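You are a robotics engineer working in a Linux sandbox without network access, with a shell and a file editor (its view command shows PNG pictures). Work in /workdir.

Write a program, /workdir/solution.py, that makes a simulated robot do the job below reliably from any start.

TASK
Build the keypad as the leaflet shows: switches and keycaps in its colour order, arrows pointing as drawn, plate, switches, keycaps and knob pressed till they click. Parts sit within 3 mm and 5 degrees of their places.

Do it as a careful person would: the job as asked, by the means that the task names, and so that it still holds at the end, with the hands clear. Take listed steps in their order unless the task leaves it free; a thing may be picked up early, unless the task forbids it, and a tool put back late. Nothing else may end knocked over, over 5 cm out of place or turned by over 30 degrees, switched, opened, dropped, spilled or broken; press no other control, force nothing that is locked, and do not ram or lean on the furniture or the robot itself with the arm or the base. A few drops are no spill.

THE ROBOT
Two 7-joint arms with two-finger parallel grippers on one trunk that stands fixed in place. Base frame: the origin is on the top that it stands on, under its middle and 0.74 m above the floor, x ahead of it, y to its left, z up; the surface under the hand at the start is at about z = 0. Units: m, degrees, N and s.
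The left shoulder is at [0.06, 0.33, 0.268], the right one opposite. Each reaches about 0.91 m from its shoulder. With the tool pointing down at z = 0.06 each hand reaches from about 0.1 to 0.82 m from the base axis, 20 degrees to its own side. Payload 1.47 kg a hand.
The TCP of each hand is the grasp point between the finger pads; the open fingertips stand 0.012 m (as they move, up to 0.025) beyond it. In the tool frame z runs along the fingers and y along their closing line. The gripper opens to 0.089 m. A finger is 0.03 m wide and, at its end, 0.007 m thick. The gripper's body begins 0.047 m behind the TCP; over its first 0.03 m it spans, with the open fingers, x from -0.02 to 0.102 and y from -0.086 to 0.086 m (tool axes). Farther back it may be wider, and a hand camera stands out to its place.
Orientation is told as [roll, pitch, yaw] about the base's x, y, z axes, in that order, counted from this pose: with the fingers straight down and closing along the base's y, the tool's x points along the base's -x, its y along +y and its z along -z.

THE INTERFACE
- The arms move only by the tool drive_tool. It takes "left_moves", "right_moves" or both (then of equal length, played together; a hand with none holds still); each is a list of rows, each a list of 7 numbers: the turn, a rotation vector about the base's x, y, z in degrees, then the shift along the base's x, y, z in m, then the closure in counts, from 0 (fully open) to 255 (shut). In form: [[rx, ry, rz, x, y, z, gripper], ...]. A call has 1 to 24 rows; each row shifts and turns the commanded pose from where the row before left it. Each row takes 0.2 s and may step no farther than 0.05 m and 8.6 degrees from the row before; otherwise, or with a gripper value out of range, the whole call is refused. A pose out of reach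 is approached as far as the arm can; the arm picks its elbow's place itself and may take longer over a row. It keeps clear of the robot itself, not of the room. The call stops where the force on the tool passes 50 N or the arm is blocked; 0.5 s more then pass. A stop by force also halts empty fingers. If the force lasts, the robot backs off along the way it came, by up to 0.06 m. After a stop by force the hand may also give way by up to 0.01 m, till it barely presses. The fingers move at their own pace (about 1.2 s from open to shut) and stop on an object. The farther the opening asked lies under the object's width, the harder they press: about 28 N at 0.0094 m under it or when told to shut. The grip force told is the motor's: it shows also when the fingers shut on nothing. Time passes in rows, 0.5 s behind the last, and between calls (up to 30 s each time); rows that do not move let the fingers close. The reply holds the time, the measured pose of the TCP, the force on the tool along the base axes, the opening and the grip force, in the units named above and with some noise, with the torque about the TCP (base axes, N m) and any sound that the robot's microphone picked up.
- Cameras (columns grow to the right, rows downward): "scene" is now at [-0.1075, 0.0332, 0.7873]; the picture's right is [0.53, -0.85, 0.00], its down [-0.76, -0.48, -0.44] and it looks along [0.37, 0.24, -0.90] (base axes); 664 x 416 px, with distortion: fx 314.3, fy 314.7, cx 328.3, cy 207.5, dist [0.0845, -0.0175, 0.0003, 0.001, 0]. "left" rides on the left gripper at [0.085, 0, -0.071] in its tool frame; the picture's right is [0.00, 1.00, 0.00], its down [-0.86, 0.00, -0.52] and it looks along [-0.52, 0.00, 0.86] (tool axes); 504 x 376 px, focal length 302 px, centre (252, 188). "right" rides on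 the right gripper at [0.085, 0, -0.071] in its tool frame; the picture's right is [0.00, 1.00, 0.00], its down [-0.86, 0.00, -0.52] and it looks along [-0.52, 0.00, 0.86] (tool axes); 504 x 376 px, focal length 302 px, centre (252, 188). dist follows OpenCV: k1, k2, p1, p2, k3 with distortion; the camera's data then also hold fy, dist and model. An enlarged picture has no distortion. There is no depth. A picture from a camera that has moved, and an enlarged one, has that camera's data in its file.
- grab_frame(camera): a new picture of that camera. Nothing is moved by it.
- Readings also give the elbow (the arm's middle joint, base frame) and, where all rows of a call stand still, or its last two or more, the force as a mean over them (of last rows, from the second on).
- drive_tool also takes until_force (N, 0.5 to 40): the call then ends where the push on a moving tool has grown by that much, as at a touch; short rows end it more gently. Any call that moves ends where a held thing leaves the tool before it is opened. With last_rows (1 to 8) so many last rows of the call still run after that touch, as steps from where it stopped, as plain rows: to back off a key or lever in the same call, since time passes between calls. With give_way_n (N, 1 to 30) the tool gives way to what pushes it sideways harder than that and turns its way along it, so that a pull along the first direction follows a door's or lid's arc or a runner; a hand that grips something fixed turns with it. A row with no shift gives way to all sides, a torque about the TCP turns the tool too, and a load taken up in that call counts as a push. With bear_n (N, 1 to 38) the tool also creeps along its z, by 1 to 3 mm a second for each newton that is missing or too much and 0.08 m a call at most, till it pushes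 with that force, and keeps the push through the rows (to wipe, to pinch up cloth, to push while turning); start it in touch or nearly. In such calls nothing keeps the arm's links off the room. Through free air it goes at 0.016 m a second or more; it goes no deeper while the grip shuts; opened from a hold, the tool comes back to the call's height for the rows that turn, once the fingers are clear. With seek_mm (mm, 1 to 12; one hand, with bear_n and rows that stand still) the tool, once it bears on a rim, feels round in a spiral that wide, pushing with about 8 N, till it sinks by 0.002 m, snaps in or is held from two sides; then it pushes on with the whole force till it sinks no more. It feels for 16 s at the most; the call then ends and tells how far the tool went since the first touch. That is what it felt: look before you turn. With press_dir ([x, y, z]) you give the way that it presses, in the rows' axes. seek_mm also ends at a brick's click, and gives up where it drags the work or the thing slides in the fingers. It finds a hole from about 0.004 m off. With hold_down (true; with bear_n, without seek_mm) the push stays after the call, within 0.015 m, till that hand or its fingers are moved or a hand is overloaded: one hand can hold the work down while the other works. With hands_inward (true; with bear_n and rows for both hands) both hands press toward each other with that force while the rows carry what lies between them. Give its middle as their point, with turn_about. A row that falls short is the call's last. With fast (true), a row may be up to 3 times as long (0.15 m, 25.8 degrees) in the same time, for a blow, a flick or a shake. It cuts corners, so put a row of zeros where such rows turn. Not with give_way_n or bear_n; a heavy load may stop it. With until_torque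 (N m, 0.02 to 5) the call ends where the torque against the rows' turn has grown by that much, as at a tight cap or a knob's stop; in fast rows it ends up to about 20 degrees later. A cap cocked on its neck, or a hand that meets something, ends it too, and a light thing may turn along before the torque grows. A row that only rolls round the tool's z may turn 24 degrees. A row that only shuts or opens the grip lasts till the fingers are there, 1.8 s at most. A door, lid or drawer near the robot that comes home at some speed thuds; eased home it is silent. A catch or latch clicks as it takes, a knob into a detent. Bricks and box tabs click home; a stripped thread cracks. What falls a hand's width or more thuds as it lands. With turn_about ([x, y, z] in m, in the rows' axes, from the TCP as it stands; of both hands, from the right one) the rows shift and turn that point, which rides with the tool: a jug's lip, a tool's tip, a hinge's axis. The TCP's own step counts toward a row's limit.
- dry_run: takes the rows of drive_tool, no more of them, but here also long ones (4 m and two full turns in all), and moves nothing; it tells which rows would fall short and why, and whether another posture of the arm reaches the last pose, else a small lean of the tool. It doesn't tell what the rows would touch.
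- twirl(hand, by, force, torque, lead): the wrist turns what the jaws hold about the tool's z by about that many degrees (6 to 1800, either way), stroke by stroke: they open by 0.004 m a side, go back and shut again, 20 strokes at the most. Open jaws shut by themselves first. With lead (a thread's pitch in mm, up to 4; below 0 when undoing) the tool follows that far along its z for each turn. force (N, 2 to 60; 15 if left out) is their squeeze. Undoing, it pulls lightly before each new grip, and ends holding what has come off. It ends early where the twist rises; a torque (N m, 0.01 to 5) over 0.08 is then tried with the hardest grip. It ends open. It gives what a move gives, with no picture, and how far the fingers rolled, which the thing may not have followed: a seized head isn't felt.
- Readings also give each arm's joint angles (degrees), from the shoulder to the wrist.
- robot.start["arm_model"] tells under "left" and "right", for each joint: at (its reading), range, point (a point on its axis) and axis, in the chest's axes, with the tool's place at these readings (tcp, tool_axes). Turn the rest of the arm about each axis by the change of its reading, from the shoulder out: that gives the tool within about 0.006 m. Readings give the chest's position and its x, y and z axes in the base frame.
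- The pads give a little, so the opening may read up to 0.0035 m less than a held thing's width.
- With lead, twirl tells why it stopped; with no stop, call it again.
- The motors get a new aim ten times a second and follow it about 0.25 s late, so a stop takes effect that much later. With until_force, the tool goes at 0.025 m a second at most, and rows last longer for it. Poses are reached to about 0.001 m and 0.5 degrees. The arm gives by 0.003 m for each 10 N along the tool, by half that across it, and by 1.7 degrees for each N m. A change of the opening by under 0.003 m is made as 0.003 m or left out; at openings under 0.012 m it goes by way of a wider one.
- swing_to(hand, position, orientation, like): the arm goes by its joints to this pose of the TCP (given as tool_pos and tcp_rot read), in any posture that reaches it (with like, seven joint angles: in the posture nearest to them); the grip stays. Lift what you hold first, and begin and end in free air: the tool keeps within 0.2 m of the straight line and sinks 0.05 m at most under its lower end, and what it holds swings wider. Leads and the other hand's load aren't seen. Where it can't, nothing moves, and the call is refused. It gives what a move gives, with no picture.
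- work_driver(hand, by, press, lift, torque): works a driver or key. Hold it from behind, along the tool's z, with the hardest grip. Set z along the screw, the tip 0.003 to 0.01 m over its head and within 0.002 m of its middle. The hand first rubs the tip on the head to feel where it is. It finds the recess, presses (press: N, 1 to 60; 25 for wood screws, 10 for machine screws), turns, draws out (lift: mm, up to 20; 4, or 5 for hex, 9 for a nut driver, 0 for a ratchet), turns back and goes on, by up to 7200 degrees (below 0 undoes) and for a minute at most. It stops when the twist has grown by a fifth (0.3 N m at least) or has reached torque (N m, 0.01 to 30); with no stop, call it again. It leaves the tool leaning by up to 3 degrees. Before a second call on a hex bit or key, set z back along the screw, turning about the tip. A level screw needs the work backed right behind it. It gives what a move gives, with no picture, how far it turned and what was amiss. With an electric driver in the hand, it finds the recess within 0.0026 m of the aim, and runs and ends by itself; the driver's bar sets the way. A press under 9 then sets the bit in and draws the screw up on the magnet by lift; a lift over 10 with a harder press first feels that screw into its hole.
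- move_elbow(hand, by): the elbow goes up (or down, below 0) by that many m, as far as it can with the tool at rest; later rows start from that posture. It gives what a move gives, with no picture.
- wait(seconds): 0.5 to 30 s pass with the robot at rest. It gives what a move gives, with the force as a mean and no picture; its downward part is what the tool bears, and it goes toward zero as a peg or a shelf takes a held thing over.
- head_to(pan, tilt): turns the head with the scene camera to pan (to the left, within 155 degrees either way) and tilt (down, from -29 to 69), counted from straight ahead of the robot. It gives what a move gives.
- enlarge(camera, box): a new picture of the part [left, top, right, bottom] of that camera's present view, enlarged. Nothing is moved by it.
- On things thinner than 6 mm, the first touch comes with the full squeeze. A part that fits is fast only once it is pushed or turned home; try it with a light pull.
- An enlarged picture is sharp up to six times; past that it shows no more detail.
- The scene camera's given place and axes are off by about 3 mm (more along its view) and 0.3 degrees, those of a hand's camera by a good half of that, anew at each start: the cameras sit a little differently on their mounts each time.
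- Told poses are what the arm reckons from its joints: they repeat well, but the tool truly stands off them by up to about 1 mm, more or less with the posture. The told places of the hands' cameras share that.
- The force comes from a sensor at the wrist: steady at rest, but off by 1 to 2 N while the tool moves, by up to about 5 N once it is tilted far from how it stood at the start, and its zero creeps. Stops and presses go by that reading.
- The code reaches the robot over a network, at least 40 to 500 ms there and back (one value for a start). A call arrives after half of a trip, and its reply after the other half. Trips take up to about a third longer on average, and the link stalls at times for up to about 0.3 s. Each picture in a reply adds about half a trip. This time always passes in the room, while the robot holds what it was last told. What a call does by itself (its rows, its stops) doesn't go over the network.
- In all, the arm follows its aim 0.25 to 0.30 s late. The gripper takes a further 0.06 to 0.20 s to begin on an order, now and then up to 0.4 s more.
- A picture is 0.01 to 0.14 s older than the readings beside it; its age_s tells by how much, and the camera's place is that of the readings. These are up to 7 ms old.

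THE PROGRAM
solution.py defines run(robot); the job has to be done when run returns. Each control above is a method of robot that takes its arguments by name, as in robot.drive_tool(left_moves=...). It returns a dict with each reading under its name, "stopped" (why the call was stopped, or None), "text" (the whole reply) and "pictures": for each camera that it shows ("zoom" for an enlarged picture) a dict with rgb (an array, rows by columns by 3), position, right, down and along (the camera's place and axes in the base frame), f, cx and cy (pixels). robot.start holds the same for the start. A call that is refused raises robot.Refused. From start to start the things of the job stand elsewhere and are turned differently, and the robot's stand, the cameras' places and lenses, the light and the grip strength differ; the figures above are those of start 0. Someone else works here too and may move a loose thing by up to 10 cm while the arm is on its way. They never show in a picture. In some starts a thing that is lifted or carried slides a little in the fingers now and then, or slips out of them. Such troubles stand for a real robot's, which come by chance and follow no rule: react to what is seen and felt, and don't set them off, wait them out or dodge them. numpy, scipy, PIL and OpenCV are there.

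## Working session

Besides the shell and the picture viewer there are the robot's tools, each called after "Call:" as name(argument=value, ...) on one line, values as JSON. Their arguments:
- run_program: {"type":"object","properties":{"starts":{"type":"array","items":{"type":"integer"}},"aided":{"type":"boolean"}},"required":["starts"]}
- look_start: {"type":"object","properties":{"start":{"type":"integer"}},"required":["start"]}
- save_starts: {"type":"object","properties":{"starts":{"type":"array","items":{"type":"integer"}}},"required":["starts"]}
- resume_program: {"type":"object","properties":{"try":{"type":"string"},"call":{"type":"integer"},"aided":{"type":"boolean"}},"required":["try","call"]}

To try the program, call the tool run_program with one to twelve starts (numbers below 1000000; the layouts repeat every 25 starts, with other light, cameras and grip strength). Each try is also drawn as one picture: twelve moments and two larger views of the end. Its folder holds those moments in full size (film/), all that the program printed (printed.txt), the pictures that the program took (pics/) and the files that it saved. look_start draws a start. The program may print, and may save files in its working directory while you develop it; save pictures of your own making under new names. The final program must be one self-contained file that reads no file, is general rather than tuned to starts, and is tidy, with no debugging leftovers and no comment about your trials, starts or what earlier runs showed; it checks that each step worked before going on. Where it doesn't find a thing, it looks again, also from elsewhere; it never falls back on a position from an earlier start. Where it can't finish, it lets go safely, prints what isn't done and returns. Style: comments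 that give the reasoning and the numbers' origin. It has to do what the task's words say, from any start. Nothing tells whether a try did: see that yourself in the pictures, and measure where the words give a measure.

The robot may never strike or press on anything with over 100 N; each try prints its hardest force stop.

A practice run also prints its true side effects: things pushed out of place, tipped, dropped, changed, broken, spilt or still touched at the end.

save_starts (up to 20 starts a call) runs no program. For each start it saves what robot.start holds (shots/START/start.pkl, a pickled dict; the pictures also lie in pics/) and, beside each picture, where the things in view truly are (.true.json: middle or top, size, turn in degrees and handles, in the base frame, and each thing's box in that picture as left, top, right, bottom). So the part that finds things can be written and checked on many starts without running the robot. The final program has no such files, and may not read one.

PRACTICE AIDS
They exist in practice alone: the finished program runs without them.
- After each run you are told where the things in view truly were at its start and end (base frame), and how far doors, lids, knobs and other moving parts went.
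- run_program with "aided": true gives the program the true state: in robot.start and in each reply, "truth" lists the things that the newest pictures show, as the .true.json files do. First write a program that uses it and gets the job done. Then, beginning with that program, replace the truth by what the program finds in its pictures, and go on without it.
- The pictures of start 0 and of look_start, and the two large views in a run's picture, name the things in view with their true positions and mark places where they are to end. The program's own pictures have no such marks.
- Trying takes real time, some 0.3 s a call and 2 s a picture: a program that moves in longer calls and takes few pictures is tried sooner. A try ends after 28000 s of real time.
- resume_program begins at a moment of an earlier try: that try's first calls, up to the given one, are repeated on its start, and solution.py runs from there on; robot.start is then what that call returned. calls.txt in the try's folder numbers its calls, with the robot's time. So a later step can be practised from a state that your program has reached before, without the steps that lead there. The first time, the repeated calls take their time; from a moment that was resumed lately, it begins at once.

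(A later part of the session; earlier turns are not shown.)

```bash
cd /workdir && sed -n 1,420p src/h_job.py
```

```text
# ---------------------------------------------------------------------------
# The job
# ---------------------------------------------------------------------------

# Where the camera looks straight down from 0.4 m (x, y, yaw of the tool). The first three cover the work place.
LOOKOUTS = ((0.31, 0.37, -90), (0.31, 0.28, 90), (0.30, 0.03, 90))
MORE_LOOKOUTS = ((0.18, 0.10, 120), (0.25, -0.10, 0), (0.24, 0.50, -110), (0.40, 0.45, 180))
HOVER = 0.045  # clears every loose part, and what slips out of the fingers doesn't fall far
BACK = pose((0, 0, -HOVER))
ATTEMPTS = 24  # for each part; a part that fell needs up to five to be upright in the hand again


class Setback(Exception):
    """A step didn't work out; the job goes on from what is then seen."""


class Builder:
    """Builds the keypad with the left hand. The case stands for the keypad, and its shape grows with each step."""

    def __init__(self, robot):
        self.hand = Hand(robot, "left")
        self.parts = kit()
        self.keypad = self.parts[0]
        self.built = []
        self.oriented = False
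        self.shaken = False  # something went wrong with the plate since the board was last seen in its place
        self.waywardness = 0  # after many attempts at one part, grasps from changing sides are favoured
        self.vain_searches = 0  # in a row
        self.doubts = []  # a part for each check that only half succeeded
        self.unreached = []  # tool poses that the arm failed to get to
        self.held = None  # (part, grasp, the part's pose in the tool frame)
        self.hold = 0.0  # the opening at which it is held
        self.holders = np.zeros(GRID.shape[:2], np.float32)
        self.fixed = self.holders + 0.03
        self.gains = None

    # -- moving ---------------------------------------------------------------

    def lying(self):
        """The things that lie on the table, as far as they have been found."""
        held = self.held and self.held[0]
        return [part for part in self.parts if part.T is not None and part is not held and part not in self.built]

    def obstacles(self, *ignored):
        return Obstacles(self.fixed, [part for part in self.lying() if part not in ignored])

    def route(self, goal, then=(), lifts=(0, 0.05, 0.14)):
        """Poses that lead clear of everything to goal, from where the arm can go on to the poses in then."""
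        hand, start, obstacles = self.hand, self.hand.aim, self.obstacles()
        points = hand_points(hand.opening, max(hand.opening, 0.03))
        if self.held:
            points = np.vstack([points, apply(self.held[2], part_points(self.held[0]))])
        asked = 0
        for lift, radius in product(lifts, (None, 0.3, 0.23)):
            level = max(start[2, 3], goal[2, 3]) + lift
            ends = [raised(T, level - T[2, 3]) for T in (start, goal)] if lift else [start, goal]
            # At a middling radius the upright hand turns freely, clear of both its own base and the leaflet.
            vias = [flat(*hand.base, z, bearing) @ tool_pose(radius, 0, 0, twist)
                    for _, bearing, z, twist in hand.polar(np.array(ends))] if radius else []
            stops = [start, ends[0], *vias, ends[1], goal]
            poses = [T for A, B in zip(stops, stops[1:]) if A is not B for T in hand.arc(A, B)]
            between = np.array(poses[1:-1]).reshape(-1, 4, 4)
            if obstacles.clear(between, points).all() and hand.reaches(between[1:]).all():
                if hand.can_follow(poses + list(then)):
                    return poses
                asked += 1
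                if asked == 3:
                    break
        return None

    def follow(self, poses, **options):
        if not self.hand.move(*poses, **options):
            self.unreached.append(poses[-1])
            raise Setback("the arm was stopped on its way")

    def go(self, goals, then=lambda goal: ()):
        """Go to the first of the goals that can be reached, on a low way if there is one."""
        *choices, tried = tee(goals, 3)
        for lifts, choice in zip(((0, 0.05), (0.14,)), choices):
            for goal in choice:
                poses = self.route(goal, then(goal), lifts)
                if poses:
                    self.follow(poses, step=0.04)
                    return goal
        self.unreached += tried
        raise Setback("the arm finds no way")

    def barred(self, goal):
        """Whether the arm has failed twice to get to that tool pose, or to one right above it."""
        return sum(is_near(raised(T, goal[2, 3] - T[2, 3]), goal, 10, 10) for T in self.unreached) > 1

    def straighten_arm(self):
        """Reset the arm's posture in free air if it has drifted far."""
        hand = self.hand
        if abs(hand.joints[2]) > 45 and not self.held:
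            _, bearing, _, twist = hand.polar(hand.aim)
            self.go([flat(*hand.base, 0.17, bearing) @ tool_pose(0.25, 0, 0, np.clip(twist, 60, 300))])
            hand.upright_elbow()

    def viewpoints(self, point, distance, yaws, leans=(0,)):
        """Free tool poses from which the camera looks at the point."""
        poses = np.array([tool_pose(0, 0, 0, yaw, lean) for lean in leans for yaw in yaws])
        cameras = poses @ self.hand.mount
        poses[:, :3, 3] = point - distance * cameras[:, :3, 2] - cameras[:, :3, 3]
        return poses[self.hand.reaches(poses) & self.obstacles().clear(poses, hand_points(0, FULL_OPENING))]

    # -- looking --------------------------------------------------------------

    def past_load(self, view, margin=1.5 * MM):
        """Note in a view what the held part hides."""
        if self.held:
            view.blockers += [(solid.moved(self.hand.T @ self.held[2]), margin) for solid in self.held[0].shape.solids]
        return view

    def survey(self, wanted):
        """Look over the table from above; if one of the wanted parts is still missing, look closer and from more places."""
        hand, before = self.hand, self.keypad.T
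        sought = [part for part in self.parts if part not in self.built]
        stands, views = [], []
        # A search that has failed is repeated from slightly different places.
        aside = 0.025 * turn((0, 0, 130 * self.vain_searches))[0] * bool(self.vain_searches)
        for lookouts in (LOOKOUTS, MORE_LOOKOUTS):
            for x, y, yaw in lookouts:
                poses = self.viewpoints(aside + (x, y, 0), 0.4, (yaw,), (31,))
                if not any(map(self.route, poses)):
                    continue
                stands.append(self.go(poses))
                if self.gains is None and hand.opening > 0.088:
                    hand.calibrate()
                views.append(hand.picture())
            if not views:
                raise Setback("the hand gets to no place to look from")
            overview = Overview(views)
            if self.gains is None:
                self.gains = overview.gains
            self.holders, self.fixed = fixed_heights(overview, self.lying(), hand.base)
            leads = self.identify(sought, overview, stands)
            self.holders, self.fixed = fixed_heights(overview, self.lying(), hand.base)
            for part in wanted:
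                self.follow_up(part, leads.get(part, []))
            if all(part.T is not None for part in wanted):
                break
        self.vain_searches = self.vain_searches + 1 if any(part.T is None for part in wanted) else 0
        # Only the plate's holes tell the keypad's ends apart from above.
        if len(self.built) < 2 and (before is None or self.keypad.T is None or not is_near(before, self.keypad.T, 8, 8)):
            self.oriented = False

    def likely_places(self, part, overview):
        """Level poses of the part's middle where the overview shows something like it; none if it is where it was."""
        ground = self.holders.copy()
        if part is not self.keypad and self.keypad.T is not None:
            # A part that fell may lie on the keypad, and then shows at another place in each view.
            stamp(ground, case_shape(), self.keypad.T)
            ground[ground > 0.01] = PLATE_TOP if len(self.built) > 1 else CASE_TOP * MM
        scores = overview.patches_like(part, ground + 7 * MM) if part.small else overview.edges_like(part)
        places = [raised(T, ground[cell_of(T[:3, 3])] + part.middle[2]) for T in overview.candidates(part, scores, 5)]
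        if part.T is None:
            return places
        still_there = any(part.lies_at(T, 0.008) and (part.small or abs(wrap(yaw_of(T) - yaw_of(part.T), 180)) < 8) for T in places)
        return [] if still_there else [part.place()] + places

    def identify(self, parts, overview, stands):
        """Enlarge each part's likely places from where they are seen best. Returns all fits with their qualities."""
        pending, fits = {part: self.likely_places(part, overview) for part in parts}, {}
        while pending := {part: places for part, places in pending.items() if places}:
            jobs = []
            for part, places in pending.items():
                outline = apply(places[0], rect(*(part.size[:2] / MM + 12), 0))
                sight = [view.colours(outline[None])[1].sum() - np.linalg.norm((view.eye - places[0][:3, 3])[:2])
                         for view in overview.views]
                jobs.append((np.argmax(sight), part, places.pop(0), outline))
            for index, part, place, outline in sorted(jobs, key=lambda job: -job[0]):
                if part.small and any(other.small and other is not part and not pending.get(other) and other.lies_at(place, 0.007)
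                                      for other in self.lying()):
                    continue
                if not is_near(self.hand.aim, stands[index], 20, 5):
                    self.go([stands[index]])
                view = self.hand.look(outline, 1.1)
                T, quality = self.examine(part, view, place, part.T if part.T is not None and part.lies_at(place, MM) else None)
                best = all(quality > other for other, _ in fits.setdefault(part, []))
                fits[part].append((quality, T))
                # A middling fit may be a stripe or a shadow of that colour, so the other places get their turn.
                if best and self.accept(part, view, T, quality, 3 * MM) and quality > 0.76:
                    pending[part] = []
        return fits

    def follow_up(self, part, fits):
        """While a part is missing, look closely and from several sides at the poor fits that came nearest to it."""
        for quality, T in sorted(fits, key=lambda entry: -entry[0])[:2]:
            for side in (0, 120, 240):
                poses = self.viewpoints(apply(T, part.middle), 0.2, np.add(side, (0, 30, -30)), (15, -10, 35))
                if part.T is not None or quality < 0.35 or not any(map(self.route, poses)):
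                    continue
                self.go(poses)
                view = self.hand.look(apply(T, part.shape.corners()), 2.2 if part.small else 1.3)
                self.accept(part, view, *self.examine(part, view, part.place(T), T), 1.7 * MM)

    def examine(self, part, view, place, last):
        """The pose and the quality of the part's best fit with its middle near place; last is a hint."""
        if not part.small:
            return recognise_long(view, part, place, last)
        screens = [] if self.keypad.T is None else [solid.moved(self.keypad.T) for solid in self.keypad.shape.solids]
        silhouette = Silhouette(view, part, self.gains, place[:3, 3], screens)
        view.blockers += [(solid, -0.2 * MM) for solid in screens]
        return recognise_small(view, silhouette, last)

    def accept(self, part, view, T, quality, doubt):
        """Check a fit, and rest it on what it lies on if its height is off by no more than doubt."""
        # It takes less to believe that a thing is still where it was.
        if quality < (0.52 if part.T is not None and is_near(T, part.T, 3, 3) else 0.62 if part.small else 0.68):
            return False
        grounds = (0, HOLDER_TOP, PLATE_TOP)
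        if tilt_of(T) < (4 if part.small else 2) and T[2, 2] > 0:
            T = part.place(T) @ pose(-part.middle)
        elif part.small and not self.on_something(part, T):
            # The picture tells the distance of a tumbled part poorly, but here it can only lie on the table.
            grounds, doubt = (0,), 8 * MM
        lowest = min(T[2, 3], apply(T, part.shape.corners())[:, 2].min())
        if lowest < -max(doubt, 6 * MM):
            return False
        error = min((ground - lowest for ground in grounds), key=abs)
        part.T = slid(view, part, T, (0, 0, 1), error) if abs(error) < doubt else T
        return True

    def on_something(self, part, T):
        """Whether a small part at T may rest on a holder or a long part rather than on the table."""
        heights = Obstacles(self.fixed, [other for other in self.lying() if not other.small]).limits["wide"]
        return heights[cell_of(apply(T, part.shape.corners()))].max() > 2 * MM

    def refine(self, part):
        """Look closely at a part from where the hand is; False if it isn't about where it was."""
        view = self.past_load(self.hand.look(apply(part.T, part.shape.corners()), 2 if part.small else 1.15))
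        if part is not self.keypad or tilt_of(part.T) > 0.1:
            return self.accept(part, view, *self.examine(part, view, part.place(), part.T), 1.7 * MM)
        # The keypad stands level. Its row fits nearly as well one key further on, so that is tried as well.
        guesses = shifted(part.T, 2.5 * MM) + [part.T @ pose((x * MM, 0, 0)) for x in (-19, -6, 6, 19)]
        # Past the plate in the hand too little of it is seen to tell its yaw anew.
        yaw = 0.1 if self.held and self.held[0].kind == "plate" else 8
        return self.accept(part, view, *search(view, part.shape, guesses, (8, 8, 0.3, 0.1, 0.1, yaw), part.T), 1.7 * MM)

    def relocate(self, part):
        if not self.refine(part):
            part.lose()
            raise Setback(f"the {part.name} has moved")

    def look_in_hand(self):
        """Measure how the held part sits between the fingers; False if it can't be made out."""
        part, grasp, inside = self.held
        view = self.hand.look(apply(self.hand.T @ inside, part.shape.corners()), 1.5 if part.small else 1.1)
        tool, nominal = self.hand.T, inverse(grasp.tool)
        guesses = [tool @ pose((x * MM, 0, z * MM)) @ inside for x, z in ((0, 0), (-2, 0), (2, 0), (0, 2), (0, -2), (0, 4), (0, 6))]
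        # The pads set the yaw of a small square part more exactly than the picture does.
        yaw = 0.05 if part.kind in ("switch", "cap") and abs(self.hand.opening - grasp.width) < 1.5 * MM else 4
        expected = tool @ inside @ flat(0, 0, 0, -yaw_of(grasp.tool @ inside) if yaw < 1 and grasp.fine else 0)
        T, quality = search(view, part.shape, guesses, (3, 3, 2, 3, 3, yaw), expected)
        if quality < 0.55:
            return False
        # The picture tells the direction to the part well, but its distance only to 0.7 mm. That is weighed against
        # where it was gripped: to 0.45 mm across the pads and, since parts slide downward, to 1.2 mm along them.
        sight = apply(T, part.middle) - view.eye
        sight /= np.linalg.norm(sight)
        spread = np.array([0.45, 1, 1.2])
        offset = (apply(inverse(tool) @ T, part.middle) - apply(nominal, part.middle)) / spread
        along = sight @ tool[:3, :3] / spread
        T = pose(-sight * np.clip(offset @ along / (along @ along + 0.7 ** -2), -2.5 * MM, 2.5 * MM)) @ T
        self.held = part, grasp, inverse(tool) @ T
        return True

    # -- taking and putting down ----------------------------------------------

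    def seat(self, part, keypad=None):
        return (self.keypad.T if keypad is None else keypad) @ seat_of(part)

    def remaining(self):
        return [part for part in self.parts[1:] if part not in self.built]

    def usable(self, part, keypad, obstacles=None):
        """The fine grasps with which the hand can put the part into a keypad at that pose."""
        obstacles = obstacles or self.obstacles(part, self.keypad)
        goals = [(grasp, self.seat(part, keypad) @ grasp.tool) for grasp in fine_grasps(part)]
        return [grasp for grasp, goal in goals if self.hand.reaches(goal) and self.hand.polar(goal)[0] > 0.195
                and obstacles.clear(goal, hand_points(grasp.width, grasp.opening)) and not self.barred(goal)]

    def grasps(self, part, T, grasps, obstacles):
        """Of the grasps, those that have room with the part at T, best first, each with the part's pose in it."""
        hand, groups, found = self.hand, {}, []
        for grasp in grasps:
            groups.setdefault((grasp.width, grasp.opening, grasp.askew, grasp.fine), []).append(grasp)
        for key, group in groups.items():
            pairs = list(product(group, stances(part, T, group[0])))
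            goals, points = np.array([U @ grasp.tool for grasp, U in pairs]), hand_points(*key[:2])
            free = np.flatnonzero(hand.reaches(goals) & (goals[:, 2, 2] < -0.69))
            for some in (points[:TIP_POINTS], points):
                free = free[obstacles.clear(goals[free], some, "narrow" if group[0].fine else "grazing")]
            goals = goals[free]
            radius, _, _, twist = hand.polar(goals @ WRIST).T
            costs = 2.5 * ~obstacles.clear(goals, points) + 12 * ~obstacles.clear(goals, points, "narrow")
            costs += np.clip(0.21 - radius, 0, 1) * 150 + np.clip(np.abs(twist - 180) - 130, 0, 90) / 15
            # Of grasps that are equally good, the one that the hand is nearest to.
            costs += np.abs(twist - hand.polar(hand.aim @ WRIST)[3]) / 200 + np.linalg.norm(goals[:, :2, 3] - hand.aim[:2, 3], axis=1) * 20
            costs += self.waywardness * np.cos(np.radians(twist) + self.waywardness)
            found += [(cost + pairs[i][0].cost, *pairs[i]) for cost, i in zip(costs, free)]
        # One grasp for each attitude of the hand is enough: if the arm can't do it, it can't do the others.
        best = {}
        for _, grasp, U in sorted(found, key=lambda entry: entry[0]):
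            best.setdefault((grasp.tow, *np.rint(1000 * (U @ grasp.tool)[:3, :2].ravel())), (grasp, U))
        return [(grasp, U) for grasp, U in best.values() if not grasp.tow or self.can_tow(part, U, grasp, obstacles)]

    def can_tow(self, part, T, grasp, obstacles):
        """Whether there is room to draw the part from T, for the hand and for the end that goes ahead."""
        stroke, points = np.array([T @ pose((share * grasp.tow, 0, 0)) for share in (0.5, 1)]), part_points(part)
        ahead = points[np.sign(grasp.tow) * points[:, 0] > part.size[0] / 2 - abs(grasp.tow) / 2]
        return (obstacles.clear(stroke, ahead, "grazing") & self.hand.reaches(stroke @ grasp.tool)
                & obstacles.clear(stroke @ grasp.tool, hand_points(grasp.width, grasp.opening), "grazing")).all()

    def choose(self, part, fine, *ignored):
        """The best grasp that the arm can get to, with the part's pose in it and the way there; None if there is none."""
        obstacles = self.obstacles(part, *ignored)
        for grasps in (lambda: fine, lambda: rough_grasps(part, part.T)):
            for grasp, T in self.grasps(part, part.T, grasps(), obstacles)[:10]:
                poses = self.route(T @ grasp.tool @ BACK, [T @ pose((x, 0, 0)) @ grasp.tool for x in (0, grasp.tow)])
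                if poses:
                    return grasp, T, poses
        return None

    def reach_for(self, part, fine):
        """Hover over the part with open fingers, after a close look; returns the grasp and the part's pose in it."""
        hand = self.hand
        for looks in range(3):
            choice = self.choose(part, fine)
            if choice:
                grasp, T, poses = choice
                arrived = looks > 1 or (looks and is_near(hand.aim, poses[-1], 12, 10))
                hand.set_opening(grasp.opening)
                self.follow(poses, step=0.04)
                if arrived:
                    return grasp, T
                hand.grip(grasp.opening)
            elif looks:
                return None, None
            else:
                poses = self.viewpoints(part.T[:3, 3], 0.2, range(0, 360, 30), (0, -20, 25))[:12]
                if not any(map(self.route, poses)):
                    return None, None
                self.go(poses)
            if not self.refine(part):
                # It may only be hidden from this side.
                T = part.T
                part.lose()
                self.follow_up(part, [(1, T)])
                if part.T is None:
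                    raise Setback(f"the {part.name} has moved")
            for other in self.neighbours(part, 0.025):
                if other.small and not looks:
                    self.refine(other)

    def neighbours(self, part, distance):
        """The things that lie beside a part, within that distance of it, nearest first."""
        outline = apply(part.T, part_points(part))[:, None, :2]
        gaps = {other: np.linalg.norm(outline - apply(other.T, part_points(other))[:, :2], axis=-1).min()
                for other in self.lying() if other is not part and (other.small or part.T[2, 3] < other.T[2, 3] + 0.015)}
        return sorted((other for other in gaps if gaps[other] < distance), key=gaps.get)

    def take(self, part, fine=()):
        """Pick the part up, with one of the fine grasps if possible; False if the fingers have no room."""
        hand = self.hand
        grasp, T = self.reach_for(part, fine)
        if grasp is None:
            return False
        goal = T @ grasp.tool
        if hand.lower(goal, 4):
            short = hand.T[2, 3] - goal[2, 3]
            if short > 1.5 * MM:
                self.note_touch()
                raise Setback(f"a finger met something beside the {part.name}")
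            hand.rise(0.7 * MM)
        hand.grip(0)
        error = abs(hand.opening - grasp.width)
        # A small part may have turned between the fingers; only the stem of a switch is narrower than 6 mm.
        if hand.opening < 6 * MM if part.small else error > 3.5 * MM:
            hand.grip(grasp.opening)
            raise Setback(f"the fingers missed the {part.name}")
        self.held, self.hold = (part, grasp, inverse(hand.T) @ T), hand.opening
        if error > 2 * MM:
            self.distrust_grasp()
        if not grasp.tow:
            self.lift(part, goal)
        return True

    def lift(self, part, start):
        """Draw the part back along the fingers. Within 8 cm of the arm's axis it would catch on the arm's foot."""
        nearest = min(apply(part.T, part_points(part))[:, :2] - self.hand.base, key=np.linalg.norm)
        away = pose((*nearest * max(0, 0.085 / np.linalg.norm(nearest) - 1), 0))
        self.follow([start @ pose((0, 0, -0.012)), away @ start @ pose((0, 0, -0.03)), away @ start @ BACK])
        self.check_hold()

    def note_touch(self):
        """Something unseen stands under the fingers or their load: keep off that spot from now on."""
        points = hand_points(self.hand.opening, self.hand.opening)[:TIP_POINTS]
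        if self.held:
            points = np.vstack([points, apply(self.held[2], part_points(self.held[0]))])
        points = apply(self.hand.T, points)
        np.maximum.at(self.fixed, cell_of(points), points[:, 2].min())

    def distrust_grasp(self):
        """From now on the held part is only good for being put down and taken anew."""
        part, grasp, inside = self.held
        self.held = part, grasp._replace(fine=False), inside

    def check_hold(self):
        if self.hand.opening < self.hold - 2 * MM:
            self.distrust_grasp()
            raise Setback(f"the {self.held[0].name} slips in the fingers")

    def let_go(self):
        part, grasp, inside = self.held
        part.T, self.held = self.hand.T @ inside, None
        self.hand.grip(self.hand.opening + 6 * MM)
```

```bash
cd /workdir && sed -n 421,830p src/h_job.py
```

```text
    def free_places(self, part, yaw):
        """Level poses for the part on the bare table, those with much room and a short way there first."""
        taken = (self.obstacles(part).heights > 0) | (np.abs(GRID - WORK_PLACE) > (0.2, 0.25)).any(-1)
        room = ndimage.distance_transform_edt(~taken) * CELL
        spots = GRID[::6, ::6][room[::6, ::6] > part.size[1] / 2 + 0.008]
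        radius = np.linalg.norm(spots - self.hand.base, axis=1)
        # While the keypad's place isn't known, the part goes back to where it came from.
        start = part.T if self.keypad.T is None else self.hand.T
        cost = np.linalg.norm(spots - start[:2, 3], axis=1) + 3 * np.clip(0.25 - radius, 0, 1)
        cost -= 6 * np.minimum(room[cell_of(spots)], 0.04 + part.size[0] / 4)
        outline = part_points(part)
        for spot in spots[np.argsort(cost)]:
            for change in sorted(range(-180, 180, 15), key=abs):
                T = flat(*spot, 0, yaw + change)
                if room[cell_of(apply(T, outline))].min() > 0.008:
                    yield T

    def setting_down(self):
        """Tool poses that set the held part down where it can be taken for building or, if it is the case, built on."""
        hand = self.hand
        part, _, inside = self.held
        obstacles, points = self.obstacles(), hand_points(hand.opening, hand.opening + 6 * MM)
        # The tool leans so that the part is as upright as can be, and is lowered till the part or a finger touches.
        tool = tool_pose(0, 0, 0, 0, np.clip(math.degrees(math.atan2(inside[0, 2], -inside[2, 2])), *LEANS))
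        lowest = min(apply(tool @ inside, part.shape.corners())[:, 2].min(), apply(tool, points[:TIP_POINTS])[:, 2].min())
        upright = (tool @ inside)[2, 2] > 0.7
        yaw = yaw_of(tool @ inside) if upright else 0
        tool = flat(0, 0, 0, -yaw) @ pose((*-apply(tool @ inside, part.middle)[:2], -lowest)) @ tool
        if not upright:
            # It has to be taken again and turned further, with a hand that leans the other way.
            lying, wanted = tool @ inside, rough_grasps(part, tool @ inside)
            least = min((grasp.cost for grasp in wanted), default=0)
            wanted = [grasp for grasp in wanted if grasp.cost < least + 6]
        else:
            usable = part is not self.keypad and self.keypad.T is not None and self.usable(part, self.keypad.T)
            lying, wanted = np.eye(4), usable or fine_grasps(part)
        offered = []
        for choosy in (True, False):
            for T in self.free_places(part, yaw + yaw_of(hand.T @ pose(rotation=DOWN))):
                if any(is_near(T, other, 30, 100) for other in offered):
                    continue
                if hand.reaches(T @ tool) and obstacles.clear(raised(T @ tool, 5 * MM), points):
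                    if not choosy or (self.workable(T) if part is self.keypad else self.grasps(part, T @ lying, wanted, obstacles)):
                        offered.append(T)
                        yield T @ tool

    def set_down(self):
        """Bring the held part onto the table, feeling the way: something may have been put there meanwhile."""
        hand = self.hand
        self.check_hold()
        self.look_in_hand()
        for force in (3, 8):
            hover = self.go((raised(T, HOVER) for T in islice(self.setting_down(), 12)), lambda T: [raised(T, -HOVER)])
            self.check_hold()
            hand.lower(raised(hover, -HOVER - 3 * MM), force)
            self.check_hold()
            # If the touch comes early at two places, the part just hangs lower than it seemed to; 8 N swing it back.
            if hand.T[2, 3] < hover[2, 3] - HOVER + 6 * MM or force == 8:
                return
            self.note_touch()
            self.follow([hover])

    def put_aside(self):
        """Leave the held part in a free place."""
        hand, (part, grasp, _) = self.hand, self.held
        if grasp.tow:
            hand.lower(pose(grasp.tow * part.T[:3, 0]) @ raised(hand.aim, MM), 16)
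        else:
            self.set_down()
        self.let_go()
        if part.T[2, 2] > 0.7:
            part.T = flat(*apply(part.T, part.middle)[:2], 0, yaw_of(part.T))
        hand.move(hand.aim @ BACK)

    def shift(self, part):
        """Move a part to a better place; if a neighbour leaves the fingers no room, move that first."""
        if self.take(part):
            return self.put_aside()
        near = self.neighbours(part, 0.04)
        blocker = next((other for count, other in enumerate(near, 1) if self.choose(part, (), *near[:count])), None)
        if blocker and self.take(blocker):
            return self.put_aside()
        try:
            self.nudge(part)
        finally:
            # Even if nothing was pushed, a new survey is worth while: what seemed to be in the way may be gone.
            part.lose()

    def nudge(self, part):
        """Push a part that can't be gripped, like a plate that leans on the case, 3 cm toward the open table."""
        hand, obstacles = self.hand, self.obstacles(part)
        corners, points, pushes = apply(part.T, part.shape.corners()), hand_points(0, 0), []
        room = np.sqrt(CELL * ndimage.distance_transform_edt(obstacles.heights < corners[:, 2].min() + 2 * MM))
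        for angle, aside, yaw in product(range(0, 360, 30 if part.small else 90), (0, -0.15, 0.15), (90, 270, 0, 180)):
            frame = flat(0, 0, 0, yaw_of(part.T) + angle)
            x, y, z = apply(inverse(frame), corners).T
            back = x < x.min() + 3 * MM
            # The shut fingertips, 30 by 16 mm, come down 4 mm behind the part, about level with the middle of that side.
            start = frame @ tool_pose(x.min() - (0.012 if yaw % 180 else 0.019), y[back].mean() + aside * np.ptp(y),
                                      max(z[back].mean() - MM, 1.5 * MM) + tip_reach(0), yaw)
            way = 0.034 * frame[:3, 0]
            stroke = np.array([pose(share * way) @ start for share in (0, 0.5, 1)])
            if hand.reaches(stroke).all() and obstacles.clear(stroke, points, "narrow").all():
                merit = room[cell_of(corners + way)].mean() - np.linalg.norm(WORK_PLACE - (part.T[:3, 3] + way)[:2])
                pushes.append((merit + 0.02 * obstacles.clear(stroke, points).all(), stroke))
        hand.grip(0)
        for _, stroke in sorted(pushes, key=lambda push: -push[0])[:12]:
            poses = self.route(raised(stroke[0], HOVER), stroke)
            if poses:
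                self.follow(poses, step=0.04)
                if not hand.lower(stroke[0], 3):
                    hand.lower(stroke[-1], 6)
                return self.follow([hand.T @ BACK])
        raise Setback(f"the fingers can't get at the {part.name}")

    # -- building -------------------------------------------------------------

    def workable(self, T):
        """Whether the remaining parts can be built into a keypad at that pose."""
        obstacles = self.obstacles(self.keypad, *self.remaining()[:1])
        return tilt_of(T) < 2 and all(self.usable(part, T, obstacles) for part in self.remaining())

    def orient(self):
        """Turn the keypad's frame so that the orange label is on its -y side, as in the leaflet."""
        keypad, shares = self.keypad, {}
        label = np.stack(np.meshgrid(np.linspace(-50, -24, 14), [-25.2], np.linspace(4, 9, 3)), -1)[0] * MM
        for half_turn in (0, 180):
            T = keypad.T @ flat(0, 0, 0, half_turn)
            poses = self.viewpoints(T[:3, 3], 0.21, yaw_of(T) + np.array([90, 65, 115, 45, 135]), (0, 12))
            if any(map(self.route, poses)):
                self.go(poses)
                self.relocate(keypad)
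                points = apply(keypad.T @ flat(0, 0, 0, half_turn), label)
                rgb, _ = self.hand.look(points.reshape(-1, 3), 2).colours(points)
                shares[half_turn] = np.mean(likeness(rgb * self.gains / (rgb * self.gains).mean(-1, keepdims=True), "label"))
        if not shares:
            raise Setback("the case's label can't be seen")
        half_turn = max((0, 180), key=lambda angle: shares.get(angle, 0.35))
        keypad.T = keypad.T @ flat(0, 0, 0, half_turn)
        self.oriented = True

    def insert(self):
        """Lower the held part into its seat; if it meets the rim, work it in."""
        hand, keypad = self.hand, self.keypad
        part, grasp, _ = self.held
        kind, snaps = KINDS[part.kind], hand.snaps
        lead = (kind.entry - kind.seat) * MM

        def seated():
            # Parts that have to be pressed stop 1 to 1.6 mm over their seats.
            self.check_hold()
            return hand.snaps > snaps or hand.T[2, 3] - goal[2, 3] < min(2.4 * MM, 0.6 * lead)

        for _ in range(2):
            hover = self.go([raised(self.seat(part) @ grasp.tool, HOVER)], lambda T: [raised(T, -HOVER)])
            self.check_hold()
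            if not self.refine(keypad):
                # The load can hide nearly all of the keypad, so it gets a second look from the side.
                self.go([pose(side * keypad.T[:3, 1]) @ hover for side in (0.055, -0.055)])
                self.relocate(keypad)
                self.go([raised(self.seat(part) @ grasp.tool, HOVER)])
            if not self.ready(part):
                raise Setback("the keypad has moved")
            sits_well = self.sits_well()
            self.follow([raised(self.seat(part) @ inverse(self.held[2]), lead + 7 * MM)])
            self.check_hold()
            # A dark part can be misjudged against the dark holes, so it gets a second look against another background.
            if not sits_well and not self.sits_well():
                self.distrust_grasp()
                raise Setback(f"the {part.name} has slid in the fingers")
            self.line_up()
            goal = self.seat(part) @ inverse(self.held[2])
            self.follow([raised(goal, lead + 3.5 * MM)])
            hand.move(raised(goal, -3 * MM), step=1.5 * MM, until_force=4)
            if not seated():
                hand.wiggle(1.5 if part.small else 0.4)
            for _ in range(2):
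                if seated() or not hand.seek():
                    break
            # Once it has entered, the part draws the light keypad along with it.
            keypad.T = pose((*(hand.T - goal)[:2, 3], 0)) @ keypad.T
            if seated():
                return self.let_go()
            self.follow([raised(hand.aim, 0.02)], step=0.004)
        self.distrust_grasp()
        raise Setback(f"the {part.name} doesn't go into its seat")

    def sits_well(self):
        """Whether the held part is seen near enough to its proper place in the fingers; if so, that measure is kept."""
        part, grasp, _ = held = self.held
        limits = (3, 5) if part.small else (7, 8)
        if self.look_in_hand() and is_near(grasp.tool @ self.held[2], np.eye(4), *limits, part.kind == "knob"):
            return True
        self.held = held
        return False

    def line_up(self):
        """Measure the keypad right below the held part. Both are seen by the same camera, whose own errors then cancel."""
        keypad, part = self.keypad, self.held[0]
        view = self.hand.look(apply(self.seat(part), rect(56, 56, 5) if part.small else rect(135, 55, 0)), 1.1)
        firm = (1.5, 1.5, 0.02, 0.02, 0.02, 0.5)
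        T, quality = search(self.past_load(view, 0.7 * MM), keypad.shape, shifted(keypad.T, 2 * MM), firm, keypad.T)
        if quality > 0.6:
            keypad.T = T

    def nearest_grip(self, part):
        """Of the tool poses that put the part in, the one for which the hand has to turn least."""
        goals = [self.seat(part) @ grasp.tool for grasp in self.usable(part, self.keypad.T)]
        if not goals:
            raise Setback("the keypad has moved")
        return min(goals, key=lambda goal: round(np.linalg.norm(rotation_between(self.hand.aim, goal))))

    def press(self, part):
        """Push the part with the shut fingertips, a few newtons more at a time, till it clicks."""
        hand = self.hand
        yaw = yaw_of(inverse(self.seat(part)) @ self.nearest_grip(part) @ pose(rotation=DOWN))
        home = self.seat(part) @ gripping(KINDS[part.kind].fine[0][0], part.size[2] / MM, yaw, 0)
        # The fingers shut above the part and, on the plate, above the encoder's shaft (33 mm).
        above = raised(home, 0.008 if part.small else 0.015)
        if np.linalg.norm(hand.aim[:2, 3] - home[:2, 3]) > 0.025 or not is_near(hand.aim, home, 150, 10):
            self.go([raised(home, HOVER)])
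        self.follow([raised(hand.aim, above[2, 3] - hand.aim[2, 3])])
        hand.grip(0)
        self.follow([above])
        snaps, rest = hand.snaps, hand.force
        hand.move(raised(home, -2 * MM), step=1.5 * MM, until_force=4)
        for _ in range(24):
            push = hand.force - rest
            if hand.snaps > snaps or push[2] > 44:
                break
            # The arm gives 0.3 mm a newton, and pushes sideways as it bends: steer that away.
            row = np.r_[0, 0, 0, np.clip(0.12 * push[:2], -0.8, 0.8) * MM, -0.3 * min(5, 46 - push[2]) * MM]
            if not hand.drive([row, np.zeros(6), np.zeros(6)], loaded=True):
                break
        hand.move(raised(home, 2 * MM), step=0.004, loaded=True)

    def inspect(self, part):
        """Look at the keypad from above with the fingers open, and tell whether the part lies in its place."""
        hand, keypad = self.hand, self.keypad
        others = [other for other in self.built if other is not part]
        hand.set_opening(0.06)
        self.go([raised(self.nearest_grip(part), 0.05)])
        hand.grip(0.06)
        self.relocate(keypad)
        seat = self.seat(part)
        view = hand.look(apply(seat, part.shape.corners()), 1.7 if part.small else 1.15)
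        if part.small:
            # An empty hole has much the same outline as a switch.
            silhouette = Silhouette(view, part, self.gains, apply(seat, part.middle))
            if part not in self.built and silhouette.shares(silhouette.painted(seat))[0] < 0.2:
                return False
            view.blockers += [(solid.moved(keypad.T), -0.2 * MM) for solid in assembly(others).solids]
        # Held to the seat's height, a part that stands on the rim fits only well beside its place.
        T, quality = search(view, part.shape, shifted(seat, MM), (3, 3, 0.05, 0.1, 0.1, 3), seat)
        return quality > 0.55 and is_near(T, seat, 2.2, 4, part.kind == "knob")

    def in_seat(self, part):
        """Whether the part, as last seen, lies in its place or needs only a push to get there."""
        limits = (1.9, 2) if part.kind == "board" else (3, 6)
        return any(is_near(part.T @ flat(0, 0, 0, yaw), self.seat(part), *limits, part.kind == "knob")
                   for yaw in range(0, 360, part.symmetry))

    def add(self, part):
        """From now on the part belongs to the keypad."""
        self.built.append(part)
        self.shaken = False
        self.keypad.shape, self.keypad.symmetry = assembly(self.built), 360

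    def check_board(self):
        """Nothing holds the board before the plate is on, so a plate that fell or didn't go in may have knocked it out."""
        board, self.shaken = self.built[0], False
        if not self.inspect(board):
            board.lose(self.seat(board))
            self.built, self.keypad.shape = [], case_shape()
            raise Setback("the board has left its place")

    def ready(self, part):
        """Whether the part is in the hand in such a way that it can go straight into the keypad as that now stands."""
        held, grasp, _ = self.held
        return (held is part and grasp.fine and self.oriented and not self.shaken and self.workable(self.keypad.T)
                and any(np.allclose(grasp.tool, other.tool) for other in self.usable(part, self.keypad.T)))

    def fetch(self, part):
        """Do the next thing toward having the part in the hand or in its seat; True if it is."""
        keypad = self.keypad
        if not self.held:
            if not self.workable(keypad.T):
                return self.shift(keypad)
            if not self.oriented:
                self.orient()
            if self.in_seat(part):
                return True
            if self.shaken:
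                if part in self.neighbours(keypad, 0.006):
                    return self.shift(part)
                self.check_board()
            if not self.take(part, self.usable(part, keypad.T)):
                return self.shift(part)
        return self.ready(part) or self.put_aside()

    def attempt(self, part):
        """Do what is next needed to get the part in; returns True once it is."""
        hand, keypad = self.hand, self.keypad
        self.straighten_arm()
        missing = [thing for thing in (keypad, part) if thing.T is None and thing not in self.built]
        if missing:
            if self.held:
                self.put_aside()
            self.survey(missing)
            # A long part that has fallen on the case hides it.
            if keypad.T is None and part.T is not None and part not in self.built and part.T[2, 3] > 0.011 and self.built:
                if np.linalg.norm(part.T[:2, 3] - keypad.lost) < 0.06:
                    return self.shift(part)
            for thing in missing:
                if thing.T is None:
                    raise Setback(f"the {thing.name} is nowhere to be seen")
        if part not in self.built:
            if not self.fetch(part):
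                return False
            snaps = hand.snaps
            try:
                if self.held:
                    self.insert()
                if part.kind != "board" and hand.snaps == snaps:
                    self.press(part)
            finally:
                if hand.snaps > snaps and not self.held:
                    self.add(part)
        seen = self.inspect(part)
        if part in self.built:
            if not seen:
                self.doubt(part, "clicked, but isn't seen in its place")
        elif seen:
            if part.kind != "board":
                self.doubt(part, "is seen in its place, but no click was heard")
            self.add(part)
        else:
            part.lose(self.seat(part))
            raise Setback(f"the {part.name} isn't in its place")
        return True

    def doubt(self, part, remark):
        """A step whose check only half succeeds is repeated twice; then the job goes on, and says so."""
        self.doubts.append(part)
        if self.doubts.count(part) < 3:
            raise Setback(f"the {part.name} {remark}")
        print(f"Not certain: the {part.name} {remark}.")

    def back_off(self):
        """Get clear after a setback, and feel whether the fingers still hold something."""
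        hand = self.hand
        if hand.T[2, 3] < 0.09:
            hand.move(hand.aim @ pose((0, 0, -min(HOVER, 0.1 - hand.T[2, 3]))))
        if self.held:
            hand.grip(0)
            self.hold = hand.opening
            if hand.opening < 2 * MM:
                self.held[0].lose(hand.T)
                self.held = None

    def empty_hand(self):
        """Put down whatever is still held: in a free place if there is a way, else straight down."""
        try:
            if self.held:
                self.put_aside()
        except Setback:
            if self.held:
                self.hand.lower(raised(self.hand.aim, -self.hand.aim[2, 3]), 3)
                self.let_go()

    def build(self):
        """Work through the leaflet's steps; returns what stopped the job, or None."""
        for part in self.remaining():
            trouble = f"the {part.name} can't be got into the hand the right way"
            for count in range(ATTEMPTS):
                self.waywardness = 2 * max(0, count - 5) * (count % 3 == 0)
                # The board may have to be put back before the plate can go on.
                due = part if part in self.built else self.remaining()[0]
                try:
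                    if self.attempt(due) and due is part:
                        break
                except Setback as setback:
                    trouble, self.shaken = str(setback), due.kind == "plate" and len(self.built) == 1
                    self.back_off()
                if self.vain_searches == 4:
                    return trouble
            else:
                return trouble
        return None


def run(robot):
    # The left hand reaches everything, so the right one is put out of its way, turning with its arm.
    right = Hand(robot, "right")
    right.rise(0.04)
    right.move(*right.arc(right.aim, tool_pose(0.3, -0.5, 0.34, right.polar(right.T)[3] - 35)), step=0.04)
    builder = Builder(robot)
    builder.hand.rise(0.03)
    trouble = builder.build()
    builder.empty_hand()
    builder.hand.move(builder.hand.aim @ pose((0, 0, -0.08)))
    if trouble:
        print(f"Stopped because {trouble}. Not built in:", ", ".join(part.name for part in builder.remaining()))
```

```bash
cd /workdir && cp -r src src_053 && cat ex/harness.py && awk '{ if (length($0) > 120) c++; if (length($0) > 130) d++ } END { print c, d }' src/*.py && awk 'length($0) > 120 { print FILENAME":"FNR": "length($0) }' src/*.py | tr '\n' ' ' ; which black pyflakes flake8 ruff pylint; python3 --version
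```

```text
# ===== development harness =====
import pickle, time, traceback
_LOG = open('log.txt', 'w'); _KEEP = []; _S = dict(depth=0, n=0, truth={}, t=0, pics=0)
def P(*a): print(f"[{_S['n']:4d} {_S['t']:6.0f}]" + '  ' * _S['depth'], *a, file=_LOG, flush=True)
def desc(T): return 'None' if T is None else f"({T[0,3]/MM:.1f},{T[1,3]/MM:.1f},{T[2,3]/MM:.1f} y{yaw_of(T):.1f} t{math.degrees(math.acos(np.clip(T[2,2],-1,1))):.1f})"
def _d(x):
    if isinstance(x, Part): return x.name
    if isinstance(x, Grasp): return f"G(fine={x.fine} askew={x.askew} c={x.cost:.1f} {desc(x.tool)})"
    if isinstance(x, np.ndarray) and x.shape == (4, 4): return desc(x)
    if isinstance(x, (list, tuple)): return f'[{len(x)}]'
    if isinstance(x, (View, Overview)) or callable(x): return ''
    if isinstance(x, float): return f'{x:.3f}'
    return str(x)[:40]
class _Robot:
    def __init__(s, r): s._r = r; s.start = r.start; s.Refused = r.Refused
    def __getattr__(s, name):
        def call(**k):
            try: r = getattr(s._r, name)(**k)
            except s._r.Refused as e: P('REFUSED', name, str(e)[:150]); raise
            _S['n'] += 1; _S['t'] = r.get('t', _S['t']); _S['pics'] += len(r.get('pictures') or {})
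            for t in r.get('truth', []): _S['truth'][t['name']] = t
            if r.get('heard'): P('HEARD', r['heard'], r.get('left_wrist_force'))
            if r.get('stopped'): P('stopped:', r['stopped'][:70], r.get('left_tool_pos'), r.get('left_wrist_force'))
            for key in r:
                if 'out of reach' in key: P(name, key[:40], str(r[key])[:110])
                if 'would fall short' in key: P('DRY', len(k.get('left_moves', [])), key[:60], str(r[key])[:200])
            if name == 'move_elbow': P('elbow', r['left_joint angles'], r['left_tool_pos'])
            return r
        return call
def _wrap(cls, name, post=None):
    f = getattr(cls, name)
    def g(self, *a, **k):
        P(name, *map(_d, a)); _S['depth'] += 1
        try:
            r = f(self, *a, **k)
            if post or r is not None: P('->', _d(r), post(self, *a) if post else '')
            return r
        except Setback as e:
            if not getattr(e, 'told', 0): P('SETBACK', e); e.told = 1
            raise
        finally: _S['depth'] -= 1
    setattr(cls, name, g)
for _n in 'survey take put_aside shift nudge check_board insert press attempt'.split(): _wrap(Builder, _n)
_wrap(Hand, 'upright_elbow', lambda s: s.joints)
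_wrap(Builder, 'straighten_arm', lambda s: s.hand.joints)
_wrap(Builder, 'orient', lambda s: desc(s.keypad.T))
_accept = Builder.accept
def _acc(self, part, view, T, q, doubt):
    r = _accept(self, part, view, T, q, doubt)
    P('see', part.name, desc(T), f'q={q:.2f}', 'OK' if r else 'NO', desc(part.T) if r else '')
    _KEEP.append(dict(tag='see', name=part.name, view=_v(view), T=T, q=q, ok=r, n=_S['n'], built=len(self.built))); return r
Builder.accept = _acc
def _v(view): return dict(rgb=view.rgb, f=view.f, cx=view.centre[0] + .5, cy=view.centre[1] + .5, T=view.T, blockers=[(s.low, s.high, m) for s, m in view.blockers])
_search = search
def search(view, *a):
    r = _search(view, *a); _S['last'] = (view, *r); return r
_lih = Builder.look_in_hand
def _lh(self):
    r = _lih(self); view = _S['last'][0]; part, grasp, inside = self.held; e = row_between(np.eye(4), grasp.tool @ inside); free = grasp.tool @ inverse(self.hand.T) @ _S['last'][1]
    P('in hand', part.name, f"q={_S['last'][2]:.2f}", 'tool-nominal deg', np.round(e[:3], 1), 'mm', np.round(e[3:] / MM, 2), f'freez={free[2,3]/MM:.2f} op={self.hand.opening/MM:.1f}')
    _KEEP.append(dict(tag='held', name=part.name, view=_v(view), T=_S['last'][1], q=_S['last'][2], n=_S['n'], tool=self.hand.T, built=len(self.built), keypad=self.keypad.T)); return r
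Builder.look_in_hand = _lh
_lu = Builder.line_up
def _lu2(self):
    a = self.keypad.T; _lu(self); e = row_between(np.eye(4), inverse(a) @ self.keypad.T); P('keypad moved', np.round(e[3:5] / MM, 2), round(e[2], 2))
Builder.line_up = _lu2
_ch = Builder.check_hold
def _ch2(self):
    part, g, inside = self.held
    if self.keypad.T is not None and part is not self.keypad:
        e = inverse(self.seat(part)) @ self.hand.T @ inside
        if np.linalg.norm(e[:3, 3]) < .03: P('part in seat frame', desc(e), np.round(self.hand.force, 1))
    _ch(self)
Builder.check_hold = _ch2
_is = Builder.inspect
def _is2(self, part):
    r = _is(self, part); v, T, q = _S['last']; P('seated', r, part.name, desc(inverse(self.seat(part)) @ T), f'q={q:.2f}')
    _KEEP.append(dict(tag='seated', name=part.name, view=_v(v), T=T, q=q, n=_S['n'], keypad=self.keypad.T, built=len(self.built))); return r
Builder.inspect = _is2
_rf = Builder.reach_for
def _rf2(self, part, fine):
    g, T = _rf(self, part, fine); P('grasp', _d(g), 'world', desc(T @ g.tool) if g else '', 'j', self.hand.joints); return g, T
Builder.reach_for = _rf2
_gr = Hand.grip
def _gr2(self, o):
    _gr(self, o)
    if o == 0 and self.opening > .001: P(f'gripped {self.opening/MM:.1f}')
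Hand.grip = _gr2
_ex = Builder.examine
def _ex2(self, part, view, place, last):
    T, q = _ex(self, part, view, place, last); _S['ex'] = (place, last)
    if q < .6: P('exam', part.name, 'at', desc(place), '->', desc(T), f'q={q:.2f}'); _KEEP.append(dict(tag='exam', name=part.name, view=_v(view), T=T, q=q, n=_S['n'], built=len(self.built), place=place, last=last))
    return T, q
Builder.examine = _ex2
_wrap(Hand, 'seek'); _wrap(Hand, 'wiggle')
import zlib, base64
_STATES = {}
def _snap(b):
    h = b.hand; idx = b.parts.index
    return zlib.compress(pickle.dumps(dict(T=[p.T for p in b.parts], lost=[p.lost for p in b.parts], built=[idx(p) for p in b.built], oriented=b.oriented, shaken=b.shaken, hold=b.hold,
        held=b.held and (idx(b.held[0]), tuple(b.held[1]), b.held[2]), holders=b.holders, fixed=b.fixed, gains=b.gains,
        hand={k: v for k, v in h.__dict__.items() if k != 'robot'})))
def _restore(robot, blob):
    d = pickle.loads(zlib.decompress(blob)); init = Hand.__init__
    def fake(s, r, name): s.__dict__.update(d['hand']); s.robot = r
    Hand.__init__ = fake; b = Builder(robot); Hand.__init__ = init
    for p, T in zip(b.parts, d['T']): p.T = T
    for p, T in zip(b.parts, d.get('lost', [])): p.lost = T
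    for i in d['built']: b.add(b.parts[i])
    for k in 'oriented hold holders fixed gains'.split(): setattr(b, k, d[k])
    b.shaken = d.get('shaken', len(b.built) == 1)
    if d['held']: b.held = (b.parts[d['held'][0]], Grasp(*d['held'][1]), d['held'][2])
    return b
_at = Builder.attempt
def _at2(self, part):
    _STATES[_S['n']] = _snap(self); return _at(self, part)
Builder.attempt = _at2
_run = run
def run(robot):
    t0 = time.time()
    try: _run(_Robot(robot))
    except Exception: P(traceback.format_exc()); raise
    finally:
        P('END real', round(time.time() - t0), 'pics', _S['pics']); pickle.dump(_KEEP, open('keep.pkl', 'wb')); pickle.dump(_STATES, open('states.pkl', 'wb'))

41 6
src/b_geom.py:110: 129 src/c_parts.py:95: 122 src/e_hand.py:87: 122 src/e_hand.py:162: 122 src/e_hand.py:185: 124 src/f_sight.py:114: 125 src/f_sight.py:124: 129 src/f_sight.py:125: 121 src/f_sight.py:141: 126 src/f_sight.py:217: 125 src/f_sight.py:238: 122 src/f_sight.py:243: 125 src/f_sight.py:247: 122 src/f_sight.py:253: 122 src/f_sight.py:279: 132 src/g_room.py:32: 124 src/g_room.py:48: 123 src/g_room.py:61: 121 src/g_room.py:84: 126 src/g_room.py:116: 127 src/g_room.py:122: 124 src/g_room.py:131: 141 src/g_room.py:149: 121 src/g_room.py:157: 126 src/g_room.py:173: 123 src/h_job.py:118: 124 src/h_job.py:147: 121 src/h_job.py:161: 132 src/h_job.py:175: 130 src/h_job.py:181: 128 src/h_job.py:253: 132 src/h_job.py:302: 139 src/h_job.py:319: 122 src/h_job.py:363: 121 src/h_job.py:446: 122 src/h_job.py:464: 132 src/h_job.py:519: 121 src/h_job.py:556: 125 src/h_job.py:619: 123 src/h_job.py:691: 123 src/h_job.py:732: 122 Python 3.13.15which: no black in (/usr/local/sbin:/usr/local/bin:/usr/sbin:/usr/bin:/sbin:/bin)
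which: no pyflakes in (/usr/local/sbin:/usr/local/bin:/usr/sbin:/usr/bin:/sbin:/bin)
which: no flake8 in (/usr/local/sbin:/usr/local/bin:/usr/sbin:/usr/bin:/sbin:/bin)
which: no ruff in (/usr/local/sbin:/usr/local/bin:/usr/sbin:/usr/bin:/sbin:/bin)
which: no pylint in (/usr/local/sbin:/usr/local/bin:/usr/sbin:/usr/bin:/sbin:/bin)
```

```bash
cd /workdir && ls runs | tail -12 && ls runs/053_start59 runs/053_start59/film && cat sb.sh && du -sh runs && df -h /workdir | tail -1
```

```text
049_start31
050_start34
051_start34
052_start34
053_start54
053_start55
053_start56
053_start57
053_start58
053_start59
053_start60
053_start61
runs/053_start59:
calls.txt
film
film.png
keep.pkl
log.txt
pics
printed.txt
solution.py
states.pkl

runs/053_start59/film:
00_0s.png
01_45s.png
02_69s.png
03_104s.png
04_149s.png
05_190s.png
06_267s.png
07_335s.png
08_462s.png
09_642s.png
10_717s.png
11_818s.png
#!/bin/bash
# setbacks and oddities of all starts of a run
for d in runs/$1_start*; do echo "== $d $(tail -1 $d/log.txt | sed 's/  */ /g')"; grep -e SETBACK -e "wiggle" -e "seek$" -e "seek " -e put_aside -e "shift " -e "nudge " -e check_board -e CHAOS -e Traceback -e Error -e "HEARD [^s]" -e "stopped:" -e REFUSED $d/log.txt | grep -v -e "push on" -e "it sank" -e "changed by as" | sed -e 's/  */ /g' -e 's/^\[ *\([0-9]*\) *[0-9]*\]/\1/' -e 's/stopped: stopped in row [0-9]* (left hand)://' -e 's/SETBACK the/!/' | cut -c1-70 | tr '\n' ';'; echo; done
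5.4G	runs
/dev/vda        252G  7.8G   74G  10% /
```

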